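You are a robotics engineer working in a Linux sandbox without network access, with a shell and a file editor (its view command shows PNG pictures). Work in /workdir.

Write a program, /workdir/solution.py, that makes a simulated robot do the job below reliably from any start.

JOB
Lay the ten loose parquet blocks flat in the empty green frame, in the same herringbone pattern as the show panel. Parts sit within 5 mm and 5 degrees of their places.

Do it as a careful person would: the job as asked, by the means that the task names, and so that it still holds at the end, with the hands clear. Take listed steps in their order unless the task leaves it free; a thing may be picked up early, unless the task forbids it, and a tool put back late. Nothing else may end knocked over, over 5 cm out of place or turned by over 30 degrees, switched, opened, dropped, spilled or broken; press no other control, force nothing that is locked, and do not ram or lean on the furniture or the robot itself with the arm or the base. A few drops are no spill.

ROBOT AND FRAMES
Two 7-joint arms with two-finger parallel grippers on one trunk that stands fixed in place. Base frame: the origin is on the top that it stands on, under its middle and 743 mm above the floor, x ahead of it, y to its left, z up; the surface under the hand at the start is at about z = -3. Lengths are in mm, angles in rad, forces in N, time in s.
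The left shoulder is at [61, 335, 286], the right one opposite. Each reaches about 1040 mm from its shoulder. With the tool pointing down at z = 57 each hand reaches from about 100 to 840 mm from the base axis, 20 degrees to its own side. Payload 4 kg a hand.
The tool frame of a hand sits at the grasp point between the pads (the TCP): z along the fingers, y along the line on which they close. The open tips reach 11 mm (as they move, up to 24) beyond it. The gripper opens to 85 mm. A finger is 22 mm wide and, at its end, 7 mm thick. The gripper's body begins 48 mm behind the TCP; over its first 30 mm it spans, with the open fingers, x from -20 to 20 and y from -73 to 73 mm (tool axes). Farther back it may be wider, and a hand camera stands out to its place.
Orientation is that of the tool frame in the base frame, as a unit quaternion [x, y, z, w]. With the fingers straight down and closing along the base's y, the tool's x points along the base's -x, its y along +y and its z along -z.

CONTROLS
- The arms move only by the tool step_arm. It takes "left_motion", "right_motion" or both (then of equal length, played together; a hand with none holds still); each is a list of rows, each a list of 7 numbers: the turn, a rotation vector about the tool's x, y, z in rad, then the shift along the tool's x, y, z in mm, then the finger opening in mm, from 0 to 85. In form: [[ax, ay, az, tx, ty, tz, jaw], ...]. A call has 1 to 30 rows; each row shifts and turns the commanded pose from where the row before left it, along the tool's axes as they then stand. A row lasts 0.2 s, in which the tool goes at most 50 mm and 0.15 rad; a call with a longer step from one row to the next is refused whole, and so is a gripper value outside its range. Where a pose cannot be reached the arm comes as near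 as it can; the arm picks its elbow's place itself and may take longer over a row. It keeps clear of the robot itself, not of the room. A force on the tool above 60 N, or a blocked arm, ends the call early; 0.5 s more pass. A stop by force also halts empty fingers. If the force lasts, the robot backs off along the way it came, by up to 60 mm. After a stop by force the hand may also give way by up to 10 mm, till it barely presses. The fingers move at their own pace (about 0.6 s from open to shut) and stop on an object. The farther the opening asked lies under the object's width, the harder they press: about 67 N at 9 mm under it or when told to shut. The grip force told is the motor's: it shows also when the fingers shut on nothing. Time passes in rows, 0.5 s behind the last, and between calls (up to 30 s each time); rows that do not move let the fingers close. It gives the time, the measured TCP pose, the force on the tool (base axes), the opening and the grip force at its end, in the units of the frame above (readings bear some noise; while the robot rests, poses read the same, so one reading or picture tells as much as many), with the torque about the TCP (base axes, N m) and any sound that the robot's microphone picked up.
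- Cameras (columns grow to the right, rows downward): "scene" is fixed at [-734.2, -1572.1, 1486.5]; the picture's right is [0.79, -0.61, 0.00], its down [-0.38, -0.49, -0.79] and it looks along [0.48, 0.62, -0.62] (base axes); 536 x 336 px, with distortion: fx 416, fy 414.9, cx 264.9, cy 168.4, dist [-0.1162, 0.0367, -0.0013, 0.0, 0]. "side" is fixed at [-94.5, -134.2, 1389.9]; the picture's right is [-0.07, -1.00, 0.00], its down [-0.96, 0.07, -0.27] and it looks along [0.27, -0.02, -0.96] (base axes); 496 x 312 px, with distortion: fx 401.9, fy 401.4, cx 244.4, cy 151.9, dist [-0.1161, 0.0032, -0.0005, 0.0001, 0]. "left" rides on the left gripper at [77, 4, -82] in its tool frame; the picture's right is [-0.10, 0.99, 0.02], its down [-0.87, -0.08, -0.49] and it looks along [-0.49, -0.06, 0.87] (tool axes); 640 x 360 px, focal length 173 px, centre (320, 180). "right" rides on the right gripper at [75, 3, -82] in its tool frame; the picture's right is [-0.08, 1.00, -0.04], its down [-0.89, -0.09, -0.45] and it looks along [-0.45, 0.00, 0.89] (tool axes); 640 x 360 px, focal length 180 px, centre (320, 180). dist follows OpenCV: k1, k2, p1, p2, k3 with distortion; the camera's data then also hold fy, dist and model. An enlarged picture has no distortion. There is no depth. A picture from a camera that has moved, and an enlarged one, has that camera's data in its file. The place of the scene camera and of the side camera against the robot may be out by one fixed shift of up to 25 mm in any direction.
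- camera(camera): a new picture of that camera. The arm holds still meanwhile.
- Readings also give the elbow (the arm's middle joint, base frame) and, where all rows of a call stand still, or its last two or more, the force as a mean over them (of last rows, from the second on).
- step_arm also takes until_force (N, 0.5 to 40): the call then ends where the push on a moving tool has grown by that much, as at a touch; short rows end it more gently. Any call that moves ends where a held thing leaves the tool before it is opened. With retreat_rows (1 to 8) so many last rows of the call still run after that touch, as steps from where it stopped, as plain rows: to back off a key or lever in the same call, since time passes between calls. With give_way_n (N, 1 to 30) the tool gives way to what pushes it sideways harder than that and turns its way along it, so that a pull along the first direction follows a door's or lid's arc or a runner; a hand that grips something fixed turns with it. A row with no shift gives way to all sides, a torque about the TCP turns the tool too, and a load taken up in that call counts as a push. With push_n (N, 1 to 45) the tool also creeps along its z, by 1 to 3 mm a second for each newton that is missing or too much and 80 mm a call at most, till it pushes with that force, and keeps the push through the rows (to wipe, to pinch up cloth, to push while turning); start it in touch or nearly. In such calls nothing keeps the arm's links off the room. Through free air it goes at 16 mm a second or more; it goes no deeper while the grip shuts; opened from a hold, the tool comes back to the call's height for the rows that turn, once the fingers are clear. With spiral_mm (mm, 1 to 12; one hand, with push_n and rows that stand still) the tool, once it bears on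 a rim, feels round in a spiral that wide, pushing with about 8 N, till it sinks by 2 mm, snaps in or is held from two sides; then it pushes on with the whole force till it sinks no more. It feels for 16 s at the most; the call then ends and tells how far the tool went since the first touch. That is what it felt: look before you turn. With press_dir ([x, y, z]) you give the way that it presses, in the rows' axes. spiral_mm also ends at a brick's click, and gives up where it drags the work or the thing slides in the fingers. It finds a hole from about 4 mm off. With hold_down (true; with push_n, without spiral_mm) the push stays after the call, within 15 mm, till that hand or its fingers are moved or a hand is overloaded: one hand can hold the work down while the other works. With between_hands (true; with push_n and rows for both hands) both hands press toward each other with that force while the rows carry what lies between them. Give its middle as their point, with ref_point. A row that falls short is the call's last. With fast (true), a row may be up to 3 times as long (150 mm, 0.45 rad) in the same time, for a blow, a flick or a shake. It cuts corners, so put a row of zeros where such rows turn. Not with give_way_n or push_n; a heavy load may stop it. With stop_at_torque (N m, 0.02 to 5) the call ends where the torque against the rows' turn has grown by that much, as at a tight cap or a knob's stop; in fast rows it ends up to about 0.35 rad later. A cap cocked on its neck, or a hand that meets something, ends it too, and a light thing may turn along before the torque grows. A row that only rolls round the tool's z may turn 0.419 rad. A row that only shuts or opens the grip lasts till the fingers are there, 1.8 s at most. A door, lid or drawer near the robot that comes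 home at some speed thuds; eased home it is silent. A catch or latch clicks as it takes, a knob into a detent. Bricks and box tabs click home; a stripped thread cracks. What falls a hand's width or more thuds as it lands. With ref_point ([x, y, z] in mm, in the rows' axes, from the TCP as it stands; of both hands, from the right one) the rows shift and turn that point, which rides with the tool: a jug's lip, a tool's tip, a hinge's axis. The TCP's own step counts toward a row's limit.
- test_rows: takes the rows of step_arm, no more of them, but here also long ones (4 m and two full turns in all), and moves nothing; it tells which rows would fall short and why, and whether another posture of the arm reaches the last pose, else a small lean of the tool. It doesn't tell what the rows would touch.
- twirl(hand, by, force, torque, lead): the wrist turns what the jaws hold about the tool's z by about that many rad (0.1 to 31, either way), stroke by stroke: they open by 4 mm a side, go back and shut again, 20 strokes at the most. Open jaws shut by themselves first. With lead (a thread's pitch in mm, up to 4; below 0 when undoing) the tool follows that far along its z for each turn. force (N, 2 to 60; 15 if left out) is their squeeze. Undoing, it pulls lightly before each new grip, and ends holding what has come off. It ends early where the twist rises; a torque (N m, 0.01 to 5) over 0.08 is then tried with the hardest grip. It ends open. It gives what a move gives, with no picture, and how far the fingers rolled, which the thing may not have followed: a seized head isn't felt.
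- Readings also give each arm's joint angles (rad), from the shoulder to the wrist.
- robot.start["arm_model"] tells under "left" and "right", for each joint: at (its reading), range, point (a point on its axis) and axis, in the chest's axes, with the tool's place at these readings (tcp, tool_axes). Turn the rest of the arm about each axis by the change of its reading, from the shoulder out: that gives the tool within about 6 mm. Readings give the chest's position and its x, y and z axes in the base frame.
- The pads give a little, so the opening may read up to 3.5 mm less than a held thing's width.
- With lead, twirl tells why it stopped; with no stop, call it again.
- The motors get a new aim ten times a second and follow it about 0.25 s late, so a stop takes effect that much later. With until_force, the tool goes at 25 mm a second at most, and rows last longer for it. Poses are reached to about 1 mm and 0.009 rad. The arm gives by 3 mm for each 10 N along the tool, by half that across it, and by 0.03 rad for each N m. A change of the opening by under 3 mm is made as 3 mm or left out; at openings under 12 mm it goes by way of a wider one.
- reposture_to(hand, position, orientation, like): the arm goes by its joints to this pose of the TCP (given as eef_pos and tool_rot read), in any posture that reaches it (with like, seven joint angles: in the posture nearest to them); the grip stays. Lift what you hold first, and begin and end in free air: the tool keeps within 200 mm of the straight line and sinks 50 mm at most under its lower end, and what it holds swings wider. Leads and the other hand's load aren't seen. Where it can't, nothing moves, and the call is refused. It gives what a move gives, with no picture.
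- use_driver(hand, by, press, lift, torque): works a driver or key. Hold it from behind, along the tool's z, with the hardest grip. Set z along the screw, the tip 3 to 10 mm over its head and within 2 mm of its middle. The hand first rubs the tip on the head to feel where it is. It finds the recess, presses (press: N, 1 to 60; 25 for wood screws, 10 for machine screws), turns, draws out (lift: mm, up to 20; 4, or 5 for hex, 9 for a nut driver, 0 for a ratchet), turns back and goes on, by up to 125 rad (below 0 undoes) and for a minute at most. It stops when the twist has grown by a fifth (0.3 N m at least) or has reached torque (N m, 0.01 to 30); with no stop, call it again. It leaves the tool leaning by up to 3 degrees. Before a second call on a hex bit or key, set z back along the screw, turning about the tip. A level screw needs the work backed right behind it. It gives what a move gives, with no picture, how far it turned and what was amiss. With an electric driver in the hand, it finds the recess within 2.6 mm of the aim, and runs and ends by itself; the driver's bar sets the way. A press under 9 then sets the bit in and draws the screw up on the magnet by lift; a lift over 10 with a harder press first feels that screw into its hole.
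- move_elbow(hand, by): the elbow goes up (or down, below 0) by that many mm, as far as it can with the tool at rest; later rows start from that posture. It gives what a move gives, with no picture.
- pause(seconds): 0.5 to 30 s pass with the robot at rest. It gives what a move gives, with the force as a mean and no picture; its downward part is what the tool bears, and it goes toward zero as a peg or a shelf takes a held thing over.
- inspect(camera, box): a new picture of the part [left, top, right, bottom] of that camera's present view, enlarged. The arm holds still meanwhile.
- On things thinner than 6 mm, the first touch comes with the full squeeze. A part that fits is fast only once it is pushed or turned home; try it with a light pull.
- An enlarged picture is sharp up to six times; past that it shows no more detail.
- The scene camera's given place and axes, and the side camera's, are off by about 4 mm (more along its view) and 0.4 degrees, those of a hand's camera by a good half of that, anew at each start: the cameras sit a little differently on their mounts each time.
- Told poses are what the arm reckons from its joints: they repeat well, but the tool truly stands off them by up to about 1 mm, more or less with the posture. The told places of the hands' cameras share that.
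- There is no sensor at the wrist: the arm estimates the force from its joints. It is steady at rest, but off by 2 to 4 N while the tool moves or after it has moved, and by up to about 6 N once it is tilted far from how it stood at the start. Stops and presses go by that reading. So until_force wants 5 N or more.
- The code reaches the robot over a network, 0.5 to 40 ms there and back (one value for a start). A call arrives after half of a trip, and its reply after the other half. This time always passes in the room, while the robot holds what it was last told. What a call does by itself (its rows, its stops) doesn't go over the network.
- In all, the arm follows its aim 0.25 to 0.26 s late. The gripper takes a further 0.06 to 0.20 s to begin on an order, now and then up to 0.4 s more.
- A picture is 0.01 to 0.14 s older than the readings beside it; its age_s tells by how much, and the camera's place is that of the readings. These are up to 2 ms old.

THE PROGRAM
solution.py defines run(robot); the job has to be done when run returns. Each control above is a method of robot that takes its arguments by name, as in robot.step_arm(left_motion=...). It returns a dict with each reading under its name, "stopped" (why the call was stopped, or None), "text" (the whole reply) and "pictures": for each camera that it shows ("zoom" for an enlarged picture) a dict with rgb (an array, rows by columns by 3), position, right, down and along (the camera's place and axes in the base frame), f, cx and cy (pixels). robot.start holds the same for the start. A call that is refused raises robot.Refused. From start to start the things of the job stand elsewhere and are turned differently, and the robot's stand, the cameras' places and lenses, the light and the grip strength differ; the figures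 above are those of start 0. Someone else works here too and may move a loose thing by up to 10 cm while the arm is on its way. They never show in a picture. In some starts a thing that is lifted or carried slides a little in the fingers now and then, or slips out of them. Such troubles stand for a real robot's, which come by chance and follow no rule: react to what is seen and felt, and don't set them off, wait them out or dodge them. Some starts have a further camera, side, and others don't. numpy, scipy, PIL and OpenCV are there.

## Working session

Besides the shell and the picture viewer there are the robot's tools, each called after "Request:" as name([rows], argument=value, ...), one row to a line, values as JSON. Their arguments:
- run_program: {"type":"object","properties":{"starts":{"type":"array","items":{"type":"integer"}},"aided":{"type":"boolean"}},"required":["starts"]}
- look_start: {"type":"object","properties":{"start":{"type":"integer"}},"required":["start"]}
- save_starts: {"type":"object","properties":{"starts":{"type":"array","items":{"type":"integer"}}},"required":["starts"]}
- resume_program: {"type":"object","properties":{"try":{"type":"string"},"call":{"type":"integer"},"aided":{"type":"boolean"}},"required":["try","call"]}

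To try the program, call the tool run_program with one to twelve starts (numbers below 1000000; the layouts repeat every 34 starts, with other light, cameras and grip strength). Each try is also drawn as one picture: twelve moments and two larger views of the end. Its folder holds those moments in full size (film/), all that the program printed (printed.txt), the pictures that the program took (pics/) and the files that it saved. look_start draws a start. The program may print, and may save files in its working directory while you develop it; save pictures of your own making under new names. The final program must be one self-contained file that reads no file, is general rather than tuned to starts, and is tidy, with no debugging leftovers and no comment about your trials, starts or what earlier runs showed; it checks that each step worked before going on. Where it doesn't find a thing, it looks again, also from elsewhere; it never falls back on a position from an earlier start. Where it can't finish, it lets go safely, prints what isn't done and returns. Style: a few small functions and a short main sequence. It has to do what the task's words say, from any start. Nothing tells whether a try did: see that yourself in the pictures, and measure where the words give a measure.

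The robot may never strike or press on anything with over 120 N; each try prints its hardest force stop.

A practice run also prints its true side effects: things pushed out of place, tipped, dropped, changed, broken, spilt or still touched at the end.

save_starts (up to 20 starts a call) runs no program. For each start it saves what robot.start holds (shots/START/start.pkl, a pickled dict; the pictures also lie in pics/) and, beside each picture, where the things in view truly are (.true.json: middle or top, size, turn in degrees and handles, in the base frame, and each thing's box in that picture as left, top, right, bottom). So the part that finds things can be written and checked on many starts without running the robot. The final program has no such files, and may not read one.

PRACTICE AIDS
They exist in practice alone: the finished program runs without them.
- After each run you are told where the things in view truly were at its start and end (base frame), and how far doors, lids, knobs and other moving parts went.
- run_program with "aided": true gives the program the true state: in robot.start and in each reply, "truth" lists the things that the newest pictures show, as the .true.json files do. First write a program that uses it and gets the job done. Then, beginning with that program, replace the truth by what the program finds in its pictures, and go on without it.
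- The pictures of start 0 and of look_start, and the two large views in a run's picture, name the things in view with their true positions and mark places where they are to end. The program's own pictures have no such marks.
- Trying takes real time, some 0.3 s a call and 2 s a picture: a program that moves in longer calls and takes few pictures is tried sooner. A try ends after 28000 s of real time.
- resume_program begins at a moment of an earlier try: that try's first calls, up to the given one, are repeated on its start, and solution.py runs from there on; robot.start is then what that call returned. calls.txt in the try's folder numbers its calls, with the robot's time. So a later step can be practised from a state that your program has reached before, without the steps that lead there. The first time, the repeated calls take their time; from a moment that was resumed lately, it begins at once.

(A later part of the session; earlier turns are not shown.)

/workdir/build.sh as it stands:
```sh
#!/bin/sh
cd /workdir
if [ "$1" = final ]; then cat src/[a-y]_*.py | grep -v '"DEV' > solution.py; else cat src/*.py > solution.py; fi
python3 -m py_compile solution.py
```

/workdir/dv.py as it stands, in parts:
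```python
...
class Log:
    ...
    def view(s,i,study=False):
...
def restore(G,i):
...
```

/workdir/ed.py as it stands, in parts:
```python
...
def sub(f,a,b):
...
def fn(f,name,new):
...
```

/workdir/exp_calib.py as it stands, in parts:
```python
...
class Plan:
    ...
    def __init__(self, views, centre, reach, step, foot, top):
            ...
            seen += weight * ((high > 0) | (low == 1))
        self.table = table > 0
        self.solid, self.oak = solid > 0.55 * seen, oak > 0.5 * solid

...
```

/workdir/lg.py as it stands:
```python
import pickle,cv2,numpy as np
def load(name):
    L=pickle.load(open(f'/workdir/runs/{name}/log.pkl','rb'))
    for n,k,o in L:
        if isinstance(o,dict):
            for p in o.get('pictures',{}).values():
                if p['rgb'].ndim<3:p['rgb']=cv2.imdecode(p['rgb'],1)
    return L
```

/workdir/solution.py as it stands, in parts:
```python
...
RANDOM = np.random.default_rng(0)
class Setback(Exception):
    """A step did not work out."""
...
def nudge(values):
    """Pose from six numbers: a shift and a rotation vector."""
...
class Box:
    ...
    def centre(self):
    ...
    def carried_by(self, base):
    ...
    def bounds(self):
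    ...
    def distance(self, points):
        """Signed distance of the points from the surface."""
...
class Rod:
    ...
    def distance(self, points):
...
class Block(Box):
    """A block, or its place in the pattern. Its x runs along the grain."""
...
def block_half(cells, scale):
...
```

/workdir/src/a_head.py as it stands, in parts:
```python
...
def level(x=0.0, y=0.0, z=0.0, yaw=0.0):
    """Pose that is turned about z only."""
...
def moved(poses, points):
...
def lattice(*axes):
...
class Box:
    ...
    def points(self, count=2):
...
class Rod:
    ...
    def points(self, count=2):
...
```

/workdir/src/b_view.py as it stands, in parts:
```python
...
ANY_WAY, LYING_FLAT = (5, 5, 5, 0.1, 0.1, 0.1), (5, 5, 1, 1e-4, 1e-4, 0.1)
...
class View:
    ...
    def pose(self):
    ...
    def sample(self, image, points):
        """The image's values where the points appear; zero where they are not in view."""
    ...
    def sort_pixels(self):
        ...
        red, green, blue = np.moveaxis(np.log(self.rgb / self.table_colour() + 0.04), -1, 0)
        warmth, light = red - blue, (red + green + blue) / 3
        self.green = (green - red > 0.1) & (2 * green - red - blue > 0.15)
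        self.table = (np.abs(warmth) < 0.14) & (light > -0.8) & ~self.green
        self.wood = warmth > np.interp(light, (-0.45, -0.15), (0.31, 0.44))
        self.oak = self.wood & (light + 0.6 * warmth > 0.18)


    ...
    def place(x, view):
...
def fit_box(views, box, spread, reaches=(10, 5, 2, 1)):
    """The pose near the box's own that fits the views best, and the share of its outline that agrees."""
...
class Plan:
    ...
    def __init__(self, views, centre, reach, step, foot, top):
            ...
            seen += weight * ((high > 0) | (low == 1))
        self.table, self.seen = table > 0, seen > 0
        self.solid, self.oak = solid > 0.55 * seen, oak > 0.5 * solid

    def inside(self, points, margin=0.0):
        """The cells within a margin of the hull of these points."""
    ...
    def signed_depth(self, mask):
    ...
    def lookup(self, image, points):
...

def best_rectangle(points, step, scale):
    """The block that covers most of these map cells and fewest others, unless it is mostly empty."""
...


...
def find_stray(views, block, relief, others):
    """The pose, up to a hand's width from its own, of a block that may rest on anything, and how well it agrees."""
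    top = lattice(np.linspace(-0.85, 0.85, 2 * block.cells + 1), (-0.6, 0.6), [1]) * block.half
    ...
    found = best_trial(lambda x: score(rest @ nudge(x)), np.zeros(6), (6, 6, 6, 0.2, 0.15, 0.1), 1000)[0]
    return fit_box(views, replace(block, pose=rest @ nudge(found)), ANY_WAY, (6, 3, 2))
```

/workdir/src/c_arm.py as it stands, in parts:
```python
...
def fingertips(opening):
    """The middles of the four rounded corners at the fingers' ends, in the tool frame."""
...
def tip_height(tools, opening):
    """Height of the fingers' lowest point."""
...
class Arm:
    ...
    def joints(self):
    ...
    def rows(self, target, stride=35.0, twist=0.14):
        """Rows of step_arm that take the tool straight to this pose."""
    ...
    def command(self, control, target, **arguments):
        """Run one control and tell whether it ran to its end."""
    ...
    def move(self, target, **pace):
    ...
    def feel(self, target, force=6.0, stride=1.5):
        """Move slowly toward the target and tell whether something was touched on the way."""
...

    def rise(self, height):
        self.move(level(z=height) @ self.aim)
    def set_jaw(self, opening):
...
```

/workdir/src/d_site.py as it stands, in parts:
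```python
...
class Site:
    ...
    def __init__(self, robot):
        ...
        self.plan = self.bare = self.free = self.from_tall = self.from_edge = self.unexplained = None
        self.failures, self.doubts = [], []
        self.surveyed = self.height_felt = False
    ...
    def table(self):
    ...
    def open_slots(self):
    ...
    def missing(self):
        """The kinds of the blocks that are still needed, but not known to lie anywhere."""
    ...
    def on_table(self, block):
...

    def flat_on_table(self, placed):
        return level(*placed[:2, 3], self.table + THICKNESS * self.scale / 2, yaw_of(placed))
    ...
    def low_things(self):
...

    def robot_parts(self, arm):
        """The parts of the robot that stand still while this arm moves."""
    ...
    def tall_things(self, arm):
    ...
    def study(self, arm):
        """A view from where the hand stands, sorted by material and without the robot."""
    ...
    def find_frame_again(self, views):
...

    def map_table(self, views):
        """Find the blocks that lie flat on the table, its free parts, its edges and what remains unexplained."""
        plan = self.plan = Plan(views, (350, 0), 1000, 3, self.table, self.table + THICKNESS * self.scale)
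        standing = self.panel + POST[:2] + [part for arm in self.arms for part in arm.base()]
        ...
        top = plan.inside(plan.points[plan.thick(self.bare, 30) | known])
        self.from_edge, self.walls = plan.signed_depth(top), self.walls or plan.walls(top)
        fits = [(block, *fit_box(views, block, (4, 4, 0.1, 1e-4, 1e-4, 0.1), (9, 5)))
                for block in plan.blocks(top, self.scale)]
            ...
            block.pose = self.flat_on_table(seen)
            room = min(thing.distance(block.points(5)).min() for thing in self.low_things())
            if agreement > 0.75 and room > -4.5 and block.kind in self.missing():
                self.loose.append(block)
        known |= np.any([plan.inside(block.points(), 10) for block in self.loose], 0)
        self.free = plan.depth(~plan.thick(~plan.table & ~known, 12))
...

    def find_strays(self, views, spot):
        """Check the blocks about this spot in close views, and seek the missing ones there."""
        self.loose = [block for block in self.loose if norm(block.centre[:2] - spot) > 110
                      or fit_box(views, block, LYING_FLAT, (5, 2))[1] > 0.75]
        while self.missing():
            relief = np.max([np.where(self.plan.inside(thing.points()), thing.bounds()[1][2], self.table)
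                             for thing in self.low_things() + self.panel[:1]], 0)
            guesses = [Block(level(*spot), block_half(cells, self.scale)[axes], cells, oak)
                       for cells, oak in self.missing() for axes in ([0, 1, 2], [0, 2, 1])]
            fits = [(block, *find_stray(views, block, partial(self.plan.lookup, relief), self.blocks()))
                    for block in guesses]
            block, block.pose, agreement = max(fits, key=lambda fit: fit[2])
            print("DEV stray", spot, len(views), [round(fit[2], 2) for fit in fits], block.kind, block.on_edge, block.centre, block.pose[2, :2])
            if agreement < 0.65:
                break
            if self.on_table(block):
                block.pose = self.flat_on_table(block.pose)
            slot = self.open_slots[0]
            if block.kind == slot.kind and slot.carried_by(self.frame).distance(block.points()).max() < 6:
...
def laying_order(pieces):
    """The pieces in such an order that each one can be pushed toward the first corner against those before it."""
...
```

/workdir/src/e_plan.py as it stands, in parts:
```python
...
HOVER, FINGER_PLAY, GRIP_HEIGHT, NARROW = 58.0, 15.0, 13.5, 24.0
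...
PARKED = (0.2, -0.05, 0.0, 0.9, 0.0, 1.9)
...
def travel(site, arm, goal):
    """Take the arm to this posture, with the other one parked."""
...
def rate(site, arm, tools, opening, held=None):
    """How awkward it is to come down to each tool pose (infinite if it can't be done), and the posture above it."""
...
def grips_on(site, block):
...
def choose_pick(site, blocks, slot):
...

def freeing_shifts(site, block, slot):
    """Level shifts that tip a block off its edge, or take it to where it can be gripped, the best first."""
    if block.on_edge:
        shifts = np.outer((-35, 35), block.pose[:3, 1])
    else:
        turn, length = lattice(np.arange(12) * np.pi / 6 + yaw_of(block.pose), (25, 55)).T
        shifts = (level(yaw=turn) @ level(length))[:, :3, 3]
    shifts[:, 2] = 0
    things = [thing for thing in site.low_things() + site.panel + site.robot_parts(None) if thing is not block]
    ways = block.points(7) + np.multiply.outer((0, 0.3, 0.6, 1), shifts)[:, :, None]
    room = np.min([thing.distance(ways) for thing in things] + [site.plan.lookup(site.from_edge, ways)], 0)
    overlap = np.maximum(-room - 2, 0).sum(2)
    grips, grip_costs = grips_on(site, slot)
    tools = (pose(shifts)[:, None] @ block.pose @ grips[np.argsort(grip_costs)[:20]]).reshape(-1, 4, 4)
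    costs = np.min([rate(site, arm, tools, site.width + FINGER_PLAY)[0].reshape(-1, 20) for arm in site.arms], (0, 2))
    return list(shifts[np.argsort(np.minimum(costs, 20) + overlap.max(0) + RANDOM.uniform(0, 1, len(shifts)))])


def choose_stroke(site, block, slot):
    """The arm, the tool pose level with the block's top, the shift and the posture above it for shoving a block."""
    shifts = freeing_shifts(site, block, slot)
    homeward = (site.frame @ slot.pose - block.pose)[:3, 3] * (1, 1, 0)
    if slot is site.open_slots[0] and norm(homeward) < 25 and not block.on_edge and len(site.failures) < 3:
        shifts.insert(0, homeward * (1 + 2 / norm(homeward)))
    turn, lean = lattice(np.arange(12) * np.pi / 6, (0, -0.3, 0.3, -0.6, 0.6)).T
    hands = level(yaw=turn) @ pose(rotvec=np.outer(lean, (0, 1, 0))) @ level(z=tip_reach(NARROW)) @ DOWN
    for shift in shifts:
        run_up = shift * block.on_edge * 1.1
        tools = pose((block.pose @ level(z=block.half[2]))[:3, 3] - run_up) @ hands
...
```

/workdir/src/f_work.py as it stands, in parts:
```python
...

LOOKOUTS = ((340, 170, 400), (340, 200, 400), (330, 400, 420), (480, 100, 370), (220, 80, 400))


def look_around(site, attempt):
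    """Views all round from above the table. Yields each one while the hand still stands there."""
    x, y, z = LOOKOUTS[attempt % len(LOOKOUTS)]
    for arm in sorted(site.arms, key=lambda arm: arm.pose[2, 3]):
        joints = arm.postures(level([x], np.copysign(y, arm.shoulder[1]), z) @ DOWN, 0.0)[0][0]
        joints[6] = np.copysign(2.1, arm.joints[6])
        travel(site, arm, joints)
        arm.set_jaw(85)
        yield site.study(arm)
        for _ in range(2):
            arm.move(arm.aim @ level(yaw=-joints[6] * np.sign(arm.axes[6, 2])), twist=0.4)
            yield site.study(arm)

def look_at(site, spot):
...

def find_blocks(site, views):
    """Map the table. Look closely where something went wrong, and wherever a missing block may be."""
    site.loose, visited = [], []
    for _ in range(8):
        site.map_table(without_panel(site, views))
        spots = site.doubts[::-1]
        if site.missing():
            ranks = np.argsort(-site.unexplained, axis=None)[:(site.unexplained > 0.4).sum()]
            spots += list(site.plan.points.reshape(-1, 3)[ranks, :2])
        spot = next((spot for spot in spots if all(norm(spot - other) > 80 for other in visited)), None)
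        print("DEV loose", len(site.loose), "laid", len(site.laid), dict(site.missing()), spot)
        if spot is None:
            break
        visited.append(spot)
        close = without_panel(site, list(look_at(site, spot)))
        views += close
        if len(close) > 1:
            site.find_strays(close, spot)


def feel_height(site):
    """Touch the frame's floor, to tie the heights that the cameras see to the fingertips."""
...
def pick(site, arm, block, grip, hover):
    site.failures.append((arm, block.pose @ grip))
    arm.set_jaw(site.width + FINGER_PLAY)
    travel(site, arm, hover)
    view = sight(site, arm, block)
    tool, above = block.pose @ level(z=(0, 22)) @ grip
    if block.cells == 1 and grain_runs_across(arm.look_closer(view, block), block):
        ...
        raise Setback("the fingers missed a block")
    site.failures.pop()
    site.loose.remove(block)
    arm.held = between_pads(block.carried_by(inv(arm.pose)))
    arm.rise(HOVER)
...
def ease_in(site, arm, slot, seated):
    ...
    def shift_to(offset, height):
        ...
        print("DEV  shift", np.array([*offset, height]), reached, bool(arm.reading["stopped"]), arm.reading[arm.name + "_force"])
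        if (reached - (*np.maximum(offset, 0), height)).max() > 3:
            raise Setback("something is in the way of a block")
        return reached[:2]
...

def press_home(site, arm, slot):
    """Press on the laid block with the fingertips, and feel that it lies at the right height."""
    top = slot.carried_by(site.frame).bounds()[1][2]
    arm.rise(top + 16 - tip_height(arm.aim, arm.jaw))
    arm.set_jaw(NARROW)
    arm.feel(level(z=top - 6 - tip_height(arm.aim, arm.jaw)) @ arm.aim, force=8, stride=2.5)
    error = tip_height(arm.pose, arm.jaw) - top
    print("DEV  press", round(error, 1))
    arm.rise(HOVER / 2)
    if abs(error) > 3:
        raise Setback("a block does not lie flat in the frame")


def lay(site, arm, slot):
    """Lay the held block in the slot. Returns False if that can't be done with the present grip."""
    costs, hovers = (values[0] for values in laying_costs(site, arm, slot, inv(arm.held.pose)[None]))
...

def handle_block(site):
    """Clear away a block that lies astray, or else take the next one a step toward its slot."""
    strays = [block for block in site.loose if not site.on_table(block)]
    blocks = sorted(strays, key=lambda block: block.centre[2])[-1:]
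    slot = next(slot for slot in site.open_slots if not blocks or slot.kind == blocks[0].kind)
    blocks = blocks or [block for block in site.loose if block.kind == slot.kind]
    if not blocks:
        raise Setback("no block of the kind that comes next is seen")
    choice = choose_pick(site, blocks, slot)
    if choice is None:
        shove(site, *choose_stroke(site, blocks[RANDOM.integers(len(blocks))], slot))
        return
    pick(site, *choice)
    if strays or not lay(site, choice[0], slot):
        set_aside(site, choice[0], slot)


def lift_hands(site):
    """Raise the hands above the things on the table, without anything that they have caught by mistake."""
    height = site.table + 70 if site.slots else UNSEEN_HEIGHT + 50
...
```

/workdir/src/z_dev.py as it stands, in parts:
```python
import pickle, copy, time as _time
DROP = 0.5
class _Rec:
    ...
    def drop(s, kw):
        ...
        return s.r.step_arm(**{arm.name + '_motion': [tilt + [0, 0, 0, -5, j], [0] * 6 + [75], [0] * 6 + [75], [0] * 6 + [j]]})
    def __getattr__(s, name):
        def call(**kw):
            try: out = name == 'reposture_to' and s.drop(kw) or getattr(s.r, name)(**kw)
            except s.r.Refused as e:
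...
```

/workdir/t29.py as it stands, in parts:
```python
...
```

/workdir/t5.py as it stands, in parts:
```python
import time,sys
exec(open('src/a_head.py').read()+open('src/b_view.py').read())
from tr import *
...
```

```bash
cd /workdir && python3 - <<'E'
from ed import *
sub('b_view.py','''        self.table, self.seen = table > 0, seen > 0
''','''        self.table = table > 0
''')
fn('b_view.py','walls','')
sub('b_view.py','''def best_rectangle(''','''def find_walls(views, top):
    """A slab for each side of the table top (given by points on it) beyond which there are only wooden boards."""
    middle, size, angle = cv2.minAreaRect(top[:, :2].astype(np.float32))
    walls = []
    for side in range(4):
        edge = level(*middle, top[0, 2], np.radians(angle + 90 * side)) @ level(size[side % 2] / 2)
        above = moved(edge, lattice([0], np.linspace(-0.5, 0.5, 50) * size[1 - side % 2], (30, 60, 90)))
        wood, seen = np.sum([[view.sample(image, above).sum() for image in (view.wood, 1)] for view in views], 0)
        print("DEV wall", round(wood / max(seen, 1), 2))
        if wood > 0.75 * seen:
            walls.append(Box(edge @ level(500), np.array([500, 2000, 2000])))
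    return walls


def best_rectangle(''')
sub('d_site.py','''        self.from_edge, self.walls = plan.signed_depth(top), self.walls or plan.walls(top)
''','''        self.from_edge, self.walls = plan.signed_depth(top), self.walls or find_walls(views, plan.points[top])
''')
E
python3 t29.py
```

```text
0 [0.32, 0.86, 0.97, 0.99] [[259, 929], [1144, 473], [714, 690]]
1 [0.14, 0.62, 0.99, 1.0] [[365, 1035], [740, 699]]
10 [0.17, 0.26, 0.97, 0.99] [[760, 1199], [809, 302]]
2 [0.31, 0.7, 0.98, 1.0] [[717, 741], [369, 1040]]
21 [0.12, 0.33, 0.95, 1.0] [[653, 1323], [761, 719]]
3 [0.4, 0.73, 0.98, 1.0] [[765, 96], [1130, 1078]]
5 [0.34, 0.49, 0.95, 0.99] [[841, 1284], [798, 295]]
6 [0.1, 0.49, 0.98, 0.99] [[489, 1159], [725, 685]]
8 [0.29, 0.73, 0.99, 1.0] [[708, 718], [566, 1236]]
9 [0.56, 0.79, 0.99, 1.0] [[711, 742], [363, 1033], [1041, 371]]
4 [0.72, 0.78, 1.0, 1.0] [[677, 747], [598, 1266], [808, 141]]
16 [0.25, 0.54, 0.99, 1.0] [[801, 131], [1137, 1107]]
    [[269.77 -27.54 -24.05]]
    [[393.87 -50.2  -51.  ]]
    [[250.95 -27.33 -27.  ]]
    [[143.27 -44.77 -45.  ]]
    [[354.73 -41.07 -39.  ]]
13 [0.38, 0.76, 1.0, 1.0] [[690, 764], [383, 1050], [1024, 357]]
7 [0.23, 0.82, 1.0, 1.0] [[360, 1030], [1048, 378], [706, 695]]
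11 [0.59, 0.95, 0.97, 1.0] [[713, 741], [400, 1070], [1012, 342]]
26 [0.29, 0.85, 0.97, 0.99] [[706, 717], [348, 1019], [1058, 388]]
```

```bash
cd /workdir && sed -i 's/for image in (view.wood, 1)/for image in (view.oak, 1)/' src/b_view.py && python3 t29.py | cut -d'[' -f1,2 | grep -v "^  " | tr '\n' ' '; cat > t30.py <<'E'
exec(open('dv.py').read())
G=Log('011_start16')
last=None
for i,(n,k,o) in enumerate(G.L[:760]):
    if n=='step_arm' and 'right_motion' in k and abs(k['right_motion'][0][2])>.3:print(i,np.round(o['right_eef_pos']),np.array(o['right_joint angles']),np.round(o['right_elbow']))
E
python3 t30.py | awk 'NR<=4 || NR>20'
```

```text
0 [0.04, 0.06, 0.13, 0.18]  1 [0.12, 0.16, 0.53, 0.64]  10 [0.08, 0.15, 0.44, 0.67]  2 [0.2, 0.29, 0.77, 0.79]  21 [0.12, 0.23, 0.61, 0.68]  3 [0.21, 0.23, 0.27, 0.39]  5 [0.14, 0.28, 0.37, 0.67]  6 [0.03, 0.24, 0.38, 0.4]  8 [0.06, 0.31, 0.31, 0.64]  9 [0.2, 0.41, 0.48, 0.57]  4 [0.17, 0.21, 0.25, 0.48]  16 [0.2, 0.26, 0.38, 0.44]  13 [0.0, 0.03, 0.13, 0.17]  7 [0.11, 0.17, 0.6, 0.69]  11 [0.01, 0.17, 0.31, 0.48]  26 [0.0, 0.25, 0.3, 0.38]  9 [ 340. -170.  400.] [ 0.43  0.02 -0.09  1.54  0.    1.58 -0.  ] [  70. -331.  707.]
12 [ 340. -170.  400.] [ 0.44  0.02 -0.07  1.54  0.    1.58 -2.1 ] [  70. -331.  707.]
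114 [ 340. -200.  400.] [ 0.53 -0.01  0.1   1.58  0.    1.58  0.01] [  58. -337.  707.]
116 [ 340. -200.  400.] [ 0.53 -0.02  0.09  1.58  0.    1.58  2.1 ] [  57. -338.  707.]
588 [ 330. -399.  420.] [ 1.08 -0.26  1.02  1.6   0.22  1.68 -0.31] [  20. -423.  694.]
590 [ 330. -401.  420.] [ 1.25 -0.33  1.05  1.6   0.3   1.71  0.2 ] [  27. -456.  686.]
594 [ 480. -100.  370.] [ 1.05  0.51  1.01  1.17 -0.43  1.67  0.35] [ 172. -153.  651.]
596 [ 480. -100.  370.] [ 1.18  0.73  1.56  1.17 -0.77  1.86 -1.49] [180. -70. 594.]
614 [220. -80. 400.] [ 0.88 -0.04 -0.11  1.6  -0.    1.58  0.01] [  53. -347.  706.]
616 [220. -80. 400.] [ 0.9  -0.04 -0.09  1.6  -0.01  1.58  2.11] [  53. -348.  706.]
637 [ 340. -170.  400.] [ 0.5   0.02 -0.02  1.54  0.    1.58  0.  ] [  70. -331.  707.]
639 [ 340. -170.  400.] [ 0.45  0.02 -0.07  1.54  0.    1.58  2.1 ] [  70. -331.  707.]
658 [ 340. -199.  400.] [ 0.29 -0.01 -0.14  1.57 -0.    1.58  0.  ] [  57. -337.  707.]
660 [ 340. -200.  400.] [ 0.27 -0.01 -0.16  1.57  0.    1.58 -2.1 ] [  58. -336.  707.]
676 [480. -99. 370.] [ 0.01  0.55 -0.96  1.12  0.45  1.67 -0.34] [ 277. -337.  647.]
678 [ 481. -100.  369.] [-0.1   0.78 -1.5   1.12  0.81  1.84  1.5 ] [ 347. -371.  591.]
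697 [220. -80. 400.] [ 0.79 -0.04 -0.2   1.59 -0.    1.58  0.01] [  53. -345.  706.]
699 [220. -80. 400.] [ 0.81 -0.04 -0.17  1.6  -0.01  1.58  2.12] [  52. -346.  706.]
723 [ 340. -200.  400.] [ 0.34 -0.01 -0.09  1.57 -0.    1.58  0.  ] [  56. -337.  707.]
725 [ 340. -200.  400.] [ 0.31 -0.01 -0.12  1.57  0.    1.58 -2.1 ] [  57. -337.  707.]
```

```bash
cd /workdir && sed -i 's/for image in (view.oak, 1)/for image in (view.wood, 1)/; s/wood > 0.75 \* seen/wood > 0.88 * seen/' src/b_view.py && python3 - <<'E'
from ed import *
# lookouts by joint angles
sub('f_work.py','''LOOKOUTS = ((340, 170, 400), (340, 200, 400), (330, 400, 420), (480, 100, 370), (220, 80, 400))
''','''LOOKOUT, HEADINGS = (0.02, 0.0, 1.54, 0.0, 1.58), (0.53, 0.35, 0.95, 0.75)
''')
fn('f_work.py','look_around','''
def look_around(site, attempt):
    """Views all round from above the table. Yields each one while the hand still stands there."""
    for arm in sorted(site.arms, key=lambda arm: arm.pose[2, 3]):
        roll = np.copysign(2.1, arm.joints[6])
        travel(site, arm, np.r_[HEADINGS[attempt % len(HEADINGS)], LOOKOUT, roll])
        arm.set_jaw(85)
        yield site.study(arm)
        for _ in range(2):
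            arm.move(arm.aim @ level(yaw=-roll * np.sign(arm.axes[6, 2])), twist=0.4)
            yield site.study(arm)
''')
# strays
sub('d_site.py','''    def robot_parts(self''','''    def could_lie(self, block, overlap):
        """Whether such a block is missing, and overlaps no known thing by more than this."""
        room = min(thing.distance(block.points(5)).min() for thing in self.low_things())
        return block.kind in self.missing() and room > -overlap

    def robot_parts(self''')
sub('d_site.py','''            room = min(thing.distance(block.points(5)).min() for thing in self.low_things())
            if agreement > 0.75 and room > -4.5 and block.kind in self.missing():
                self.loose.append(block)
''','''            if agreement > 0.75 and self.could_lie(block, 4.5):
                self.loose.append(block)
        for block in earlier:
            hidden = plan.table[plan.inside(block.points())].mean() < 0.15
            if hidden and self.on_table(block) and self.could_lie(block, 4.5):
                self.loose.append(block)
''')
sub('d_site.py','''    def map_table(self, views):
        """Find the blocks that lie flat on the table, its free parts, its edges and what remains unexplained."""
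''','''    def map_table(self, views, earlier):
        """Find the blocks that lie flat on the table, its free parts, its edges and what remains unexplained.

        Blocks that were seen earlier are kept unless the bare table shows in their place.
        """
''')
fn('d_site.py','find_strays','''
    def find_strays(self, views, spot):
        """Check the blocks about this spot in close views, and seek the missing ones there."""
        self.loose = [block for block in self.loose if norm(block.centre[:2] - spot) > 110
                      or fit_box(views, block, LYING_FLAT, (5, 2))[1] > 0.75]
        while self.missing():
            relief = np.max([np.where(self.plan.inside(thing.points()), thing.bounds()[1][2], self.table)
                             for thing in self.low_things() + self.panel[:1]], 0)
            guesses = [Block(level(*spot), block_half(cells, self.scale)[axes], cells, oak)
                       for cells, oak in self.missing() for axes in ([0, 1, 2], [0, 2, 1])]
            fits = [find_stray(views, guess, partial(self.plan.lookup, relief), self.blocks()) for guess in guesses]
            block, agreement = max(((block, agreement * self.could_lie(block, 7)) for block, agreement in fits),
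                                   key=lambda fit: fit[1])
            print("DEV stray", spot, len(views), [round(fit[1], 2) for fit in fits], round(agreement, 2), block.kind, block.on_edge, block.centre, block.pose[2, :2])
            if agreement < 0.6:
                break
            self.loose.append(replace(block, pose=self.flat_on_table(block.pose)) if self.on_table(block) else block)
''')
sub('b_view.py','''    """The pose, up to a hand's width from its own, of a block that may rest on anything, and how well it agrees."""''',
'''    """The block as it lies, up to a hand's width from the guess and resting on anything, and how well it agrees."""''')
sub('b_view.py','''    return fit_box(views, replace(block, pose=rest @ nudge(found)), ANY_WAY, (6, 3, 2))
''','''    seen, agreement = fit_box(views, replace(block, pose=rest @ nudge(found)), ANY_WAY, (6, 3, 2))
    return replace(block, pose=seen), agreement
''')
fn('f_work.py','find_blocks','''
def find_blocks(site, views):
    """Map the table. Look closely where something went wrong, and wherever a missing block may be."""
    earlier, site.loose, visited = site.loose, [], []
    site.map_table(without_panel(site, views), earlier)
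    for _ in range(8):
        spots = site.doubts[::-1]
        if site.missing():
            ranks = np.argsort(-site.unexplained, axis=None)[:(site.unexplained > 0.4).sum()]
            spots += list(site.plan.points.reshape(-1, 3)[ranks, :2])
        spot = next((spot for spot in spots if all(norm(spot - other) > 80 for other in visited)), None)
        print("DEV loose", len(site.loose), "laid", len(site.laid), dict(site.missing()), spot)
        if spot is None or (visited and not site.missing()):
            break
        visited.append(spot)
        close = without_panel(site, list(look_at(site, spot)))
        views += close
        if len(close) > 1:
            site.find_strays(close, spot)
        site.map_table(views, [])
''')
sub('f_work.py','''    site.failures.append((arm, block.pose @ grip))
    arm.set_jaw(site.width + FINGER_PLAY)
    travel(site, arm, hover)
''','''    site.failures.append((arm, block.pose @ grip))
    arm.set_jaw(site.width + FINGER_PLAY)
    travel(site, arm, hover)
    site.loose.remove(block)
''')
sub('f_work.py','''    site.failures.pop()
    site.loose.remove(block)
''','''    site.failures.pop()
''')
fn('f_work.py','shove','''
def shove(site, block, shifts):
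    """Draw a block along with the fingertips on its top, or tip it over with them beside its upper edge.

    The first of the shifts that is within reach is made. Returns the arm, which is still at the block.
    """
    arm, tool, shift, hover = choose_stroke(site, block, shifts)
    print("DEV shove", arm.name, tool[:3, 3], shift)
    site.failures.append((arm, tool))
    arm.set_jaw(NARROW)
    travel(site, arm, hover)
    site.loose.remove(block)
    if arm.feel(level(z=18) @ tool, force=10, stride=5):
        raise Setback("the fingers met something above a block")
    if arm.feel(level(z=-10) @ tool, force=7):
        arm.wipe(pose(shift) @ arm.aim, force=10)
    else:
        arm.feel(pose(shift) @ arm.aim, force=15, stride=3)
    print("DEV  shoved", arm.pose[:3, 3], arm.reading[arm.name + "_force"], arm.reading["stopped"])
    return arm


def work_loose(site, block, slot):
    """Move a block that the fingers can't get round, and have it looked for anew."""
    arm = shove(site, block, freeing_shifts(site, block, slot))
    arm.rise(HOVER)
    site.doubts.append(arm.pose[:2, 3])
    site.surveyed = False
''')
fn('f_work.py','press_home','''
def press_home(site, arm, slot):
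    """Press on the block in the slot with the fingertips. If it lies at the right height, it counts as laid."""
    top = slot.carried_by(site.frame).bounds()[1][2]
    arm.rise(top + 16 - tip_height(arm.aim, arm.jaw))
    arm.set_jaw(NARROW)
    arm.feel(level(z=top - 6 - tip_height(arm.aim, arm.jaw)) @ arm.aim, force=8, stride=2.5)
    error = tip_height(arm.pose, arm.jaw) - top
    print("DEV  press", round(error, 1))
    arm.rise(HOVER / 2)
    if abs(error) > 3:
        raise Setback("a block does not lie flat in the frame")
    site.laid.append(slot)
    site.failures, site.doubts = [], []
''')
sub('f_work.py','''    press_home(site, arm, slot)
    site.laid.append(slot)
    site.failures, site.doubts = [], []
''','''    press_home(site, arm, slot)
''')
fn('f_work.py','handle_block','''
def handle_block(site):
    """Deal with a block that lies astray, or else take the next one a step toward its slot."""
    strays = [block for block in site.loose if not site.on_table(block)]
    blocks = sorted(strays, key=lambda block: block.centre[2])[-1:]
    slot = next(slot for slot in site.open_slots if not blocks or slot.kind == blocks[0].kind)
    blocks = blocks or [block for block in site.loose if block.kind == slot.kind]
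    if not blocks:
        raise Setback("no block of the kind that comes next is seen")
    choice = choose_pick(site, blocks, slot)
    if choice:
        pick(site, *choice)
        if strays or not lay(site, choice[0], slot):
            set_aside(site, choice[0], slot)
    elif site.misfit(blocks[0]) < 6:
        press_home(site, shove(site, blocks[0], [site.homeward(blocks[0])]), slot)
    else:
        work_loose(site, blocks[RANDOM.integers(len(blocks))], slot)
''')
sub('d_site.py','''    def flat_on_table(self''','''    def misfit(self, block):
        """How far a block stands out of the slot that is to be filled next."""
        slot = self.open_slots[0].carried_by(self.frame)
        return slot.distance(block.points()).max() if block.kind == slot.kind else np.inf

    def homeward(self, block):
        """The level shift that takes a block into that slot and up against its neighbours."""
        return (self.frame @ level(-2, -2) @ self.open_slots[0].pose - block.pose)[:3, 3] * (1, 1, 0)

    def flat_on_table(self''')
fn('e_plan.py','freeing_shifts','''
def freeing_shifts(site, block, slot):
    """Level shifts that tip a block off its edge, or take it home or to where it can be gripped, the best first."""
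    turns = (1.5, 4.5) if block.on_edge else np.arange(0, 6, 0.5)
    turn, length = lattice(turns, (28, 55)).T
    shifts = (level(yaw=turn * np.pi / 3) @ level(length))[:, :3, 3] @ block.pose[:3, :3].T
    shifts[:, 2] = np.maximum(shifts[:, 2], 0)
    things = [thing for thing in site.low_things() + site.tall_things(None) if thing is not block]
    ways = block.points(7) + np.multiply.outer((0, 0.3, 0.6, 1), shifts)[:, :, None]
    room = np.min([thing.distance(ways) for thing in things] + [site.plan.lookup(site.from_edge, ways)], 0)
    overlap = np.maximum(-room - 2, 0).sum(2)
    grips, grip_costs = grips_on(site, slot)
    tools = (pose(shifts)[:, None] @ block.pose @ grips[np.argsort(grip_costs)[:20]]).reshape(-1, 4, 4)
    costs = np.min([rate(site, arm, tools, site.width + FINGER_PLAY)[0].reshape(-1, 20) for arm in site.arms], (0, 2))
    shifts = shifts[np.argsort(np.minimum(costs, 20) + overlap.max(0) + RANDOM.uniform(0, 1, len(shifts)))]
    nearly_home = site.misfit(block) < 25 and not block.on_edge and len(site.failures) % 3 == 1
    return [site.homeward(block)] * int(nearly_home) + list(shifts * (1, 1, 0))
''')
sub('e_plan.py','''def choose_stroke(site, block, slot):
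    """The arm, the tool pose level with the block's top, the shift and the posture above it for shoving a block."""
    shifts = freeing_shifts(site, block, slot)
    homeward = (site.frame @ slot.pose - block.pose)[:3, 3] * (1, 1, 0)
    if slot is site.open_slots[0] and norm(homeward) < 25 and not block.on_edge and len(site.failures) < 3:
        shifts.insert(0, homeward * (1 + 2 / norm(homeward)))
''','''def choose_stroke(site, block, shifts):
    """The arm, the tool pose level with the block's top, the shift and the posture above it for shoving a block."""
''')
sub('e_plan.py','run_up = shift * block.on_edge * 1.1','run_up = block.on_edge * 38 * shift / norm(shift)')
sub('c_arm.py','''    def rise(self''','''    def wipe(self, target, force):
        """Move slowly toward the target while pressing down on what the fingertips touch."""
        self.command(self.robot.step_arm, target, **self.rows(target, 2), push_n=force,
                     press_dir=(-self.aim[2, :3]).tolist())
        self.aim = self.pose

    def rise(self''')
sub('f_work.py','''        if (reached - (*np.maximum(offset, 0), height)).max() > 3:
''','''        if (reached - (*np.maximum(offset, 0), height) > (4.5, 4.5, 3)).any():
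            arm.move(pose(site.frame[:3, :3] @ (2, 2, 2)) @ arm.pose)
''')
sub('z_dev.py','DROP = 0.5','DROP, DROP2 = 0.0, (0.15, 0.15, 0.15, 0.15, 0.15, 0.15, 0.15, 0.4, 0.8, 1)')
sub('z_dev.py','''    def __getattr__(s, name):''','''    def drop2(s, kw):
        site = _sites[0]; arm = site.arms['right_motion' in kw]; n = len(site.laid); rows = kw[arm.name + '_motion']
        if not (DROP2 and arm.held and 'until_force' in kw and len(rows) == 30) or n in s.dropped: return
        s.dropped.add(n)
        if s.rng.random() > DROP2[n]: return
        k = s.rng.integers(1, 20); j = arm.jaw; print('DEV drop2', n, k)
        return s.r.step_arm(**{arm.name + '_motion': rows[:k] + [[0] * 6 + [75], [0] * 6 + [75], [0] * 6 + [j]]})
    def __getattr__(s, name):''')
sub('z_dev.py',"s.drop(kw) or getattr","s.drop(kw) or name == 'step_arm' and s.drop2(kw) or getattr")
E
./build.sh
cat t21.py | head -30; python3 -c "
import solution as s
print([(p[0],p[1],p[2],p[3]) for p in s.laying_order([(-1.5,-1.5,3,True),(-.5,-.5,3,True),(.5,.5,3,True),(1.5,1.5,3,True),(-2.5,.5,3,False),(-1.5,1,2,False),(-.5,1.5,1,False),(.5,-1.5,1,False),(1.5,-1,2,False),(2.5,-.5,3,False)])])"
```

```text
exec(open('dv.py').read())
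G=ready('010_start21');S=G.site;V=without_panel(S,[G.view(i,True) for i in G.pics[-6:]]);S.laid=S.slots[:9]
t=time.time();S.find_frame_again(V);S.map_table(V);print(time.time()-t,S.frame[:3,3],[b.centre for b in S.loose])
a=S.arms[0]
for a in S.arms:a.reading=dict(a.reading);a.reading[a.name+'_joint angles']=[*PARKED,0]
c=choose_pick(S,S.loose,S.slots[9]);print(c and c[2],time.time()-t)
print(choose_stroke(S,S.loose[0],S.slots[9]),time.time()-t)
print(viewpoints(S,S.loose[0].centre[:2]))
G=ready('010_start5');S=G.site;V=without_panel(S,[G.view(i,True) for i in G.pics[-6:]]);S.laid=S.slots[:7]
t=time.time();S.map_table(V);print(S.missing());S.find_strays(V,np.array([294,72.]));print(time.time()-t,G.thing('square',G.pics[-1]))
for a in S.arms:a.reading=dict(a.reading);a.reading[a.name+'_joint angles']=[*PARKED,0]
c=choose_pick(S,S.loose[-1:],S.slots[7]);print(c and c[2])
[(-1.5, -1.5, 3, True), (-2.5, 0.5, 3, False), (0.5, -1.5, 1, False), (-0.5, -0.5, 3, True), (-1.5, 1, 2, False), (1.5, -1, 2, False), (0.5, 0.5, 3, True), (-0.5, 1.5, 1, False), (2.5, -0.5, 3, False), (1.5, 1.5, 3, True)]
```

```bash
cd /workdir && python3 - <<'E'
from ed import *
sub('e_plan.py','len(site.failures) % 3 == 1','site.shoves % 3 == 0')
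sub('d_site.py','self.failures, self.doubts = [], []','self.failures, self.doubts, self.shoves = [], [], 0')
sub('f_work.py','site.failures, site.doubts = [], []','site.failures, site.doubts, site.shoves = [], [], 0')
sub('f_work.py','''    arm = shove(site, block, freeing_shifts(site, block, slot))
''','''    shifts = freeing_shifts(site, block, slot)
    site.shoves += 1
    arm = shove(site, block, shifts)
''')
E
./build.sh; cat > t31.py <<'E'
exec(open('dv.py').read())
G=Log('011_start4');P=[i for i in G.pics if 1064<i<=1095];S=restore(G,P[0]);V=without_panel(S,[G.view(i,True) for i in P])
e=S.loose;S.loose=[];S.find_frame_again(V[:6]);S.map_table(V[:6],e);print(S.missing());S.find_strays(V[6:],np.array([287,141.]))
for a in S.arms:a.reading=dict(a.reading);a.reading[a.name+'_joint angles']=[*PARKED,0]
b=S.loose[-1];sl=S.open_slots[0];print(S.misfit(b),choose_pick(S,[b],sl));sh=freeing_shifts(S,b,sl);print(np.array(sh[:6]));print(choose_stroke(S,b,sh)[1:])
E
python3 t31.py
```

```text
DEV wall 0.98
DEV wall 0.9
DEV wall 0.78
DEV wall 0.93
Counter({(3, False): 1})
DEV stray [287. 141.] 4 [np.float64(0.9), np.float64(0.39)] 0.9 (3, False) False [288.21 139.29  24.77] [ 0.   -0.26]
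29.366444743305866 None
[[-22.9  -48.53   0.  ]
 [-22.82 -15.85   0.  ]
 [ 31.84 -43.14   0.  ]
 [  5.16 -52.92   0.  ]
 [  2.63 -26.94   0.  ]
 [ 16.21 -21.96   0.  ]]
[array([[ -0.  ,  -1.  ,   0.  , 287.89],
       [ -1.  ,   0.  ,   0.  , 142.08],
       [  0.  ,   0.  ,  -1.  ,  58.9 ],
       [  0.  ,   0.  ,   0.  ,   1.  ]]), array([-22.9 , -48.53,   0.  ]), array([ 1.12,  0.67,  0.  ,  1.48,  0.  ,  0.99, -2.69])]
```

```bash
cd /workdir && python3 - <<'E'
from ed import *
sub('e_plan.py','''    turns = (1.5, 4.5) if block.on_edge else np.arange(0, 6, 0.5)
    turn, length = lattice(turns, (28, 55)).T
    shifts = (level(yaw=turn * np.pi / 3) @ level(length))[:, :3, 3] @ block.pose[:3, :3].T
''','''    degrees = (90, 270) if block.on_edge else range(0, 360, 30 if site.on_table(block) else 90)
    turn, length = lattice(np.radians(degrees), (28, 55)).T
    shifts = (level(yaw=turn) @ level(length))[:, :3, 3] @ block.pose[:3, :3].T
''')
sub('e_plan.py','overlap.max(0) + RANDOM.uniform(0, 1, len(shifts)))]','overlap.max(0) + RANDOM.uniform(0, length / 28))]')
sub('b_view.py','''        warmth, light = red - blue, (red + green + blue) / 3
''','''        self.warmth, light = red - blue, (red + green + blue) / 3
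''')
sub('b_view.py','(np.abs(warmth) <','(np.abs(self.warmth) <');sub('b_view.py','self.wood = warmth >','self.wood = self.warmth >');sub('b_view.py','0.6 * warmth','0.6 * self.warmth')
sub('b_view.py','''        wood, seen = np.sum([[view.sample(image, above).sum() for image in (view.wood, 1)] for view in views], 0)
        print("DEV wall", round(wood / max(seen, 1), 2))
        if wood > 0.88 * seen:
''','''        warmth = np.concatenate([view.sample(view.warmth, above) for view in views])
        print("DEV wall", np.percentile(warmth[warmth != 0], 25).round(2))
        if warmth.any() and np.percentile(warmth[warmth != 0], 25) > 0.6:
''')
E
sed -i 's/S.map_table(V)/S.map_table(V,[])/' t29.py; python3 t29.py | cut -d'[' -f1,2 | grep -v "^  " | python3 -c "
import sys,re
for l in sys.stdin:print(re.sub(r'(\.\d\d)\d+',r'\1',l.strip()),end='; ')"
```

```text
0 [0.37, 0.46, 0.93, 0.93]; 1 [0.25, 0.28, 0.81, 0.88]; 10 [0.21, 0.23, 0.94, 1.03]; 2 [0.37, 0.38, 0.92, 0.98]; 21 [0.27, 0.28, 0.81, 1.0]; 3 [0.34, 0.37, 0.89, 0.98]; 5 [0.34, 0.36, 0.87, 1.0]; 6 [0.33, 0.33, 0.68, 0.79]; 8 [0.37, 0.41, 0.92, 1.00]; 9 [0.38, 0.46, 0.79, 0.82]; 4 [0.43, 0.43, 0.77, 0.87]; 16 [0.31, 0.31, 1.19, 1.20]; 13 [0.36, 0.37, 0.86, 0.88]; 7 [0.38, 0.40, 1.04, 1.19]; 11 [0.37, 0.41, 1.01, 1.10]; 26 [0.31, 0.33, 0.99, 1.01]; 
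```

```bash
cd /workdir && sed -i 's/25) > 0.6:/25) > 0.57:/' src/b_view.py && ./build.sh && python3 t31.py | tail -12
```

```text
DEV stray [287. 141.] 4 [np.float64(0.9), np.float64(0.39)] 0.9 (3, False) False [288.21 139.29  24.77] [ 0.   -0.26]
29.366444743305866 None
[[-27.86  -2.75   0.  ]
 [  2.63 -26.94   0.  ]
 [  5.16 -52.92   0.  ]
 [ 54.73   5.39   0.  ]
 [ 27.86   2.75   0.  ]
 [-54.73  -5.39   0.  ]]
[array([[ -0.  ,  -1.  ,   0.  , 287.89],
       [ -1.  ,   0.  ,   0.  , 142.08],
       [  0.  ,   0.  ,  -1.  ,  58.9 ],
       [  0.  ,   0.  ,   0.  ,   1.  ]]), array([-27.86,  -2.75,   0.  ]), array([ 1.12,  0.67,  0.  ,  1.48,  0.  ,  0.99, -2.69])]
```

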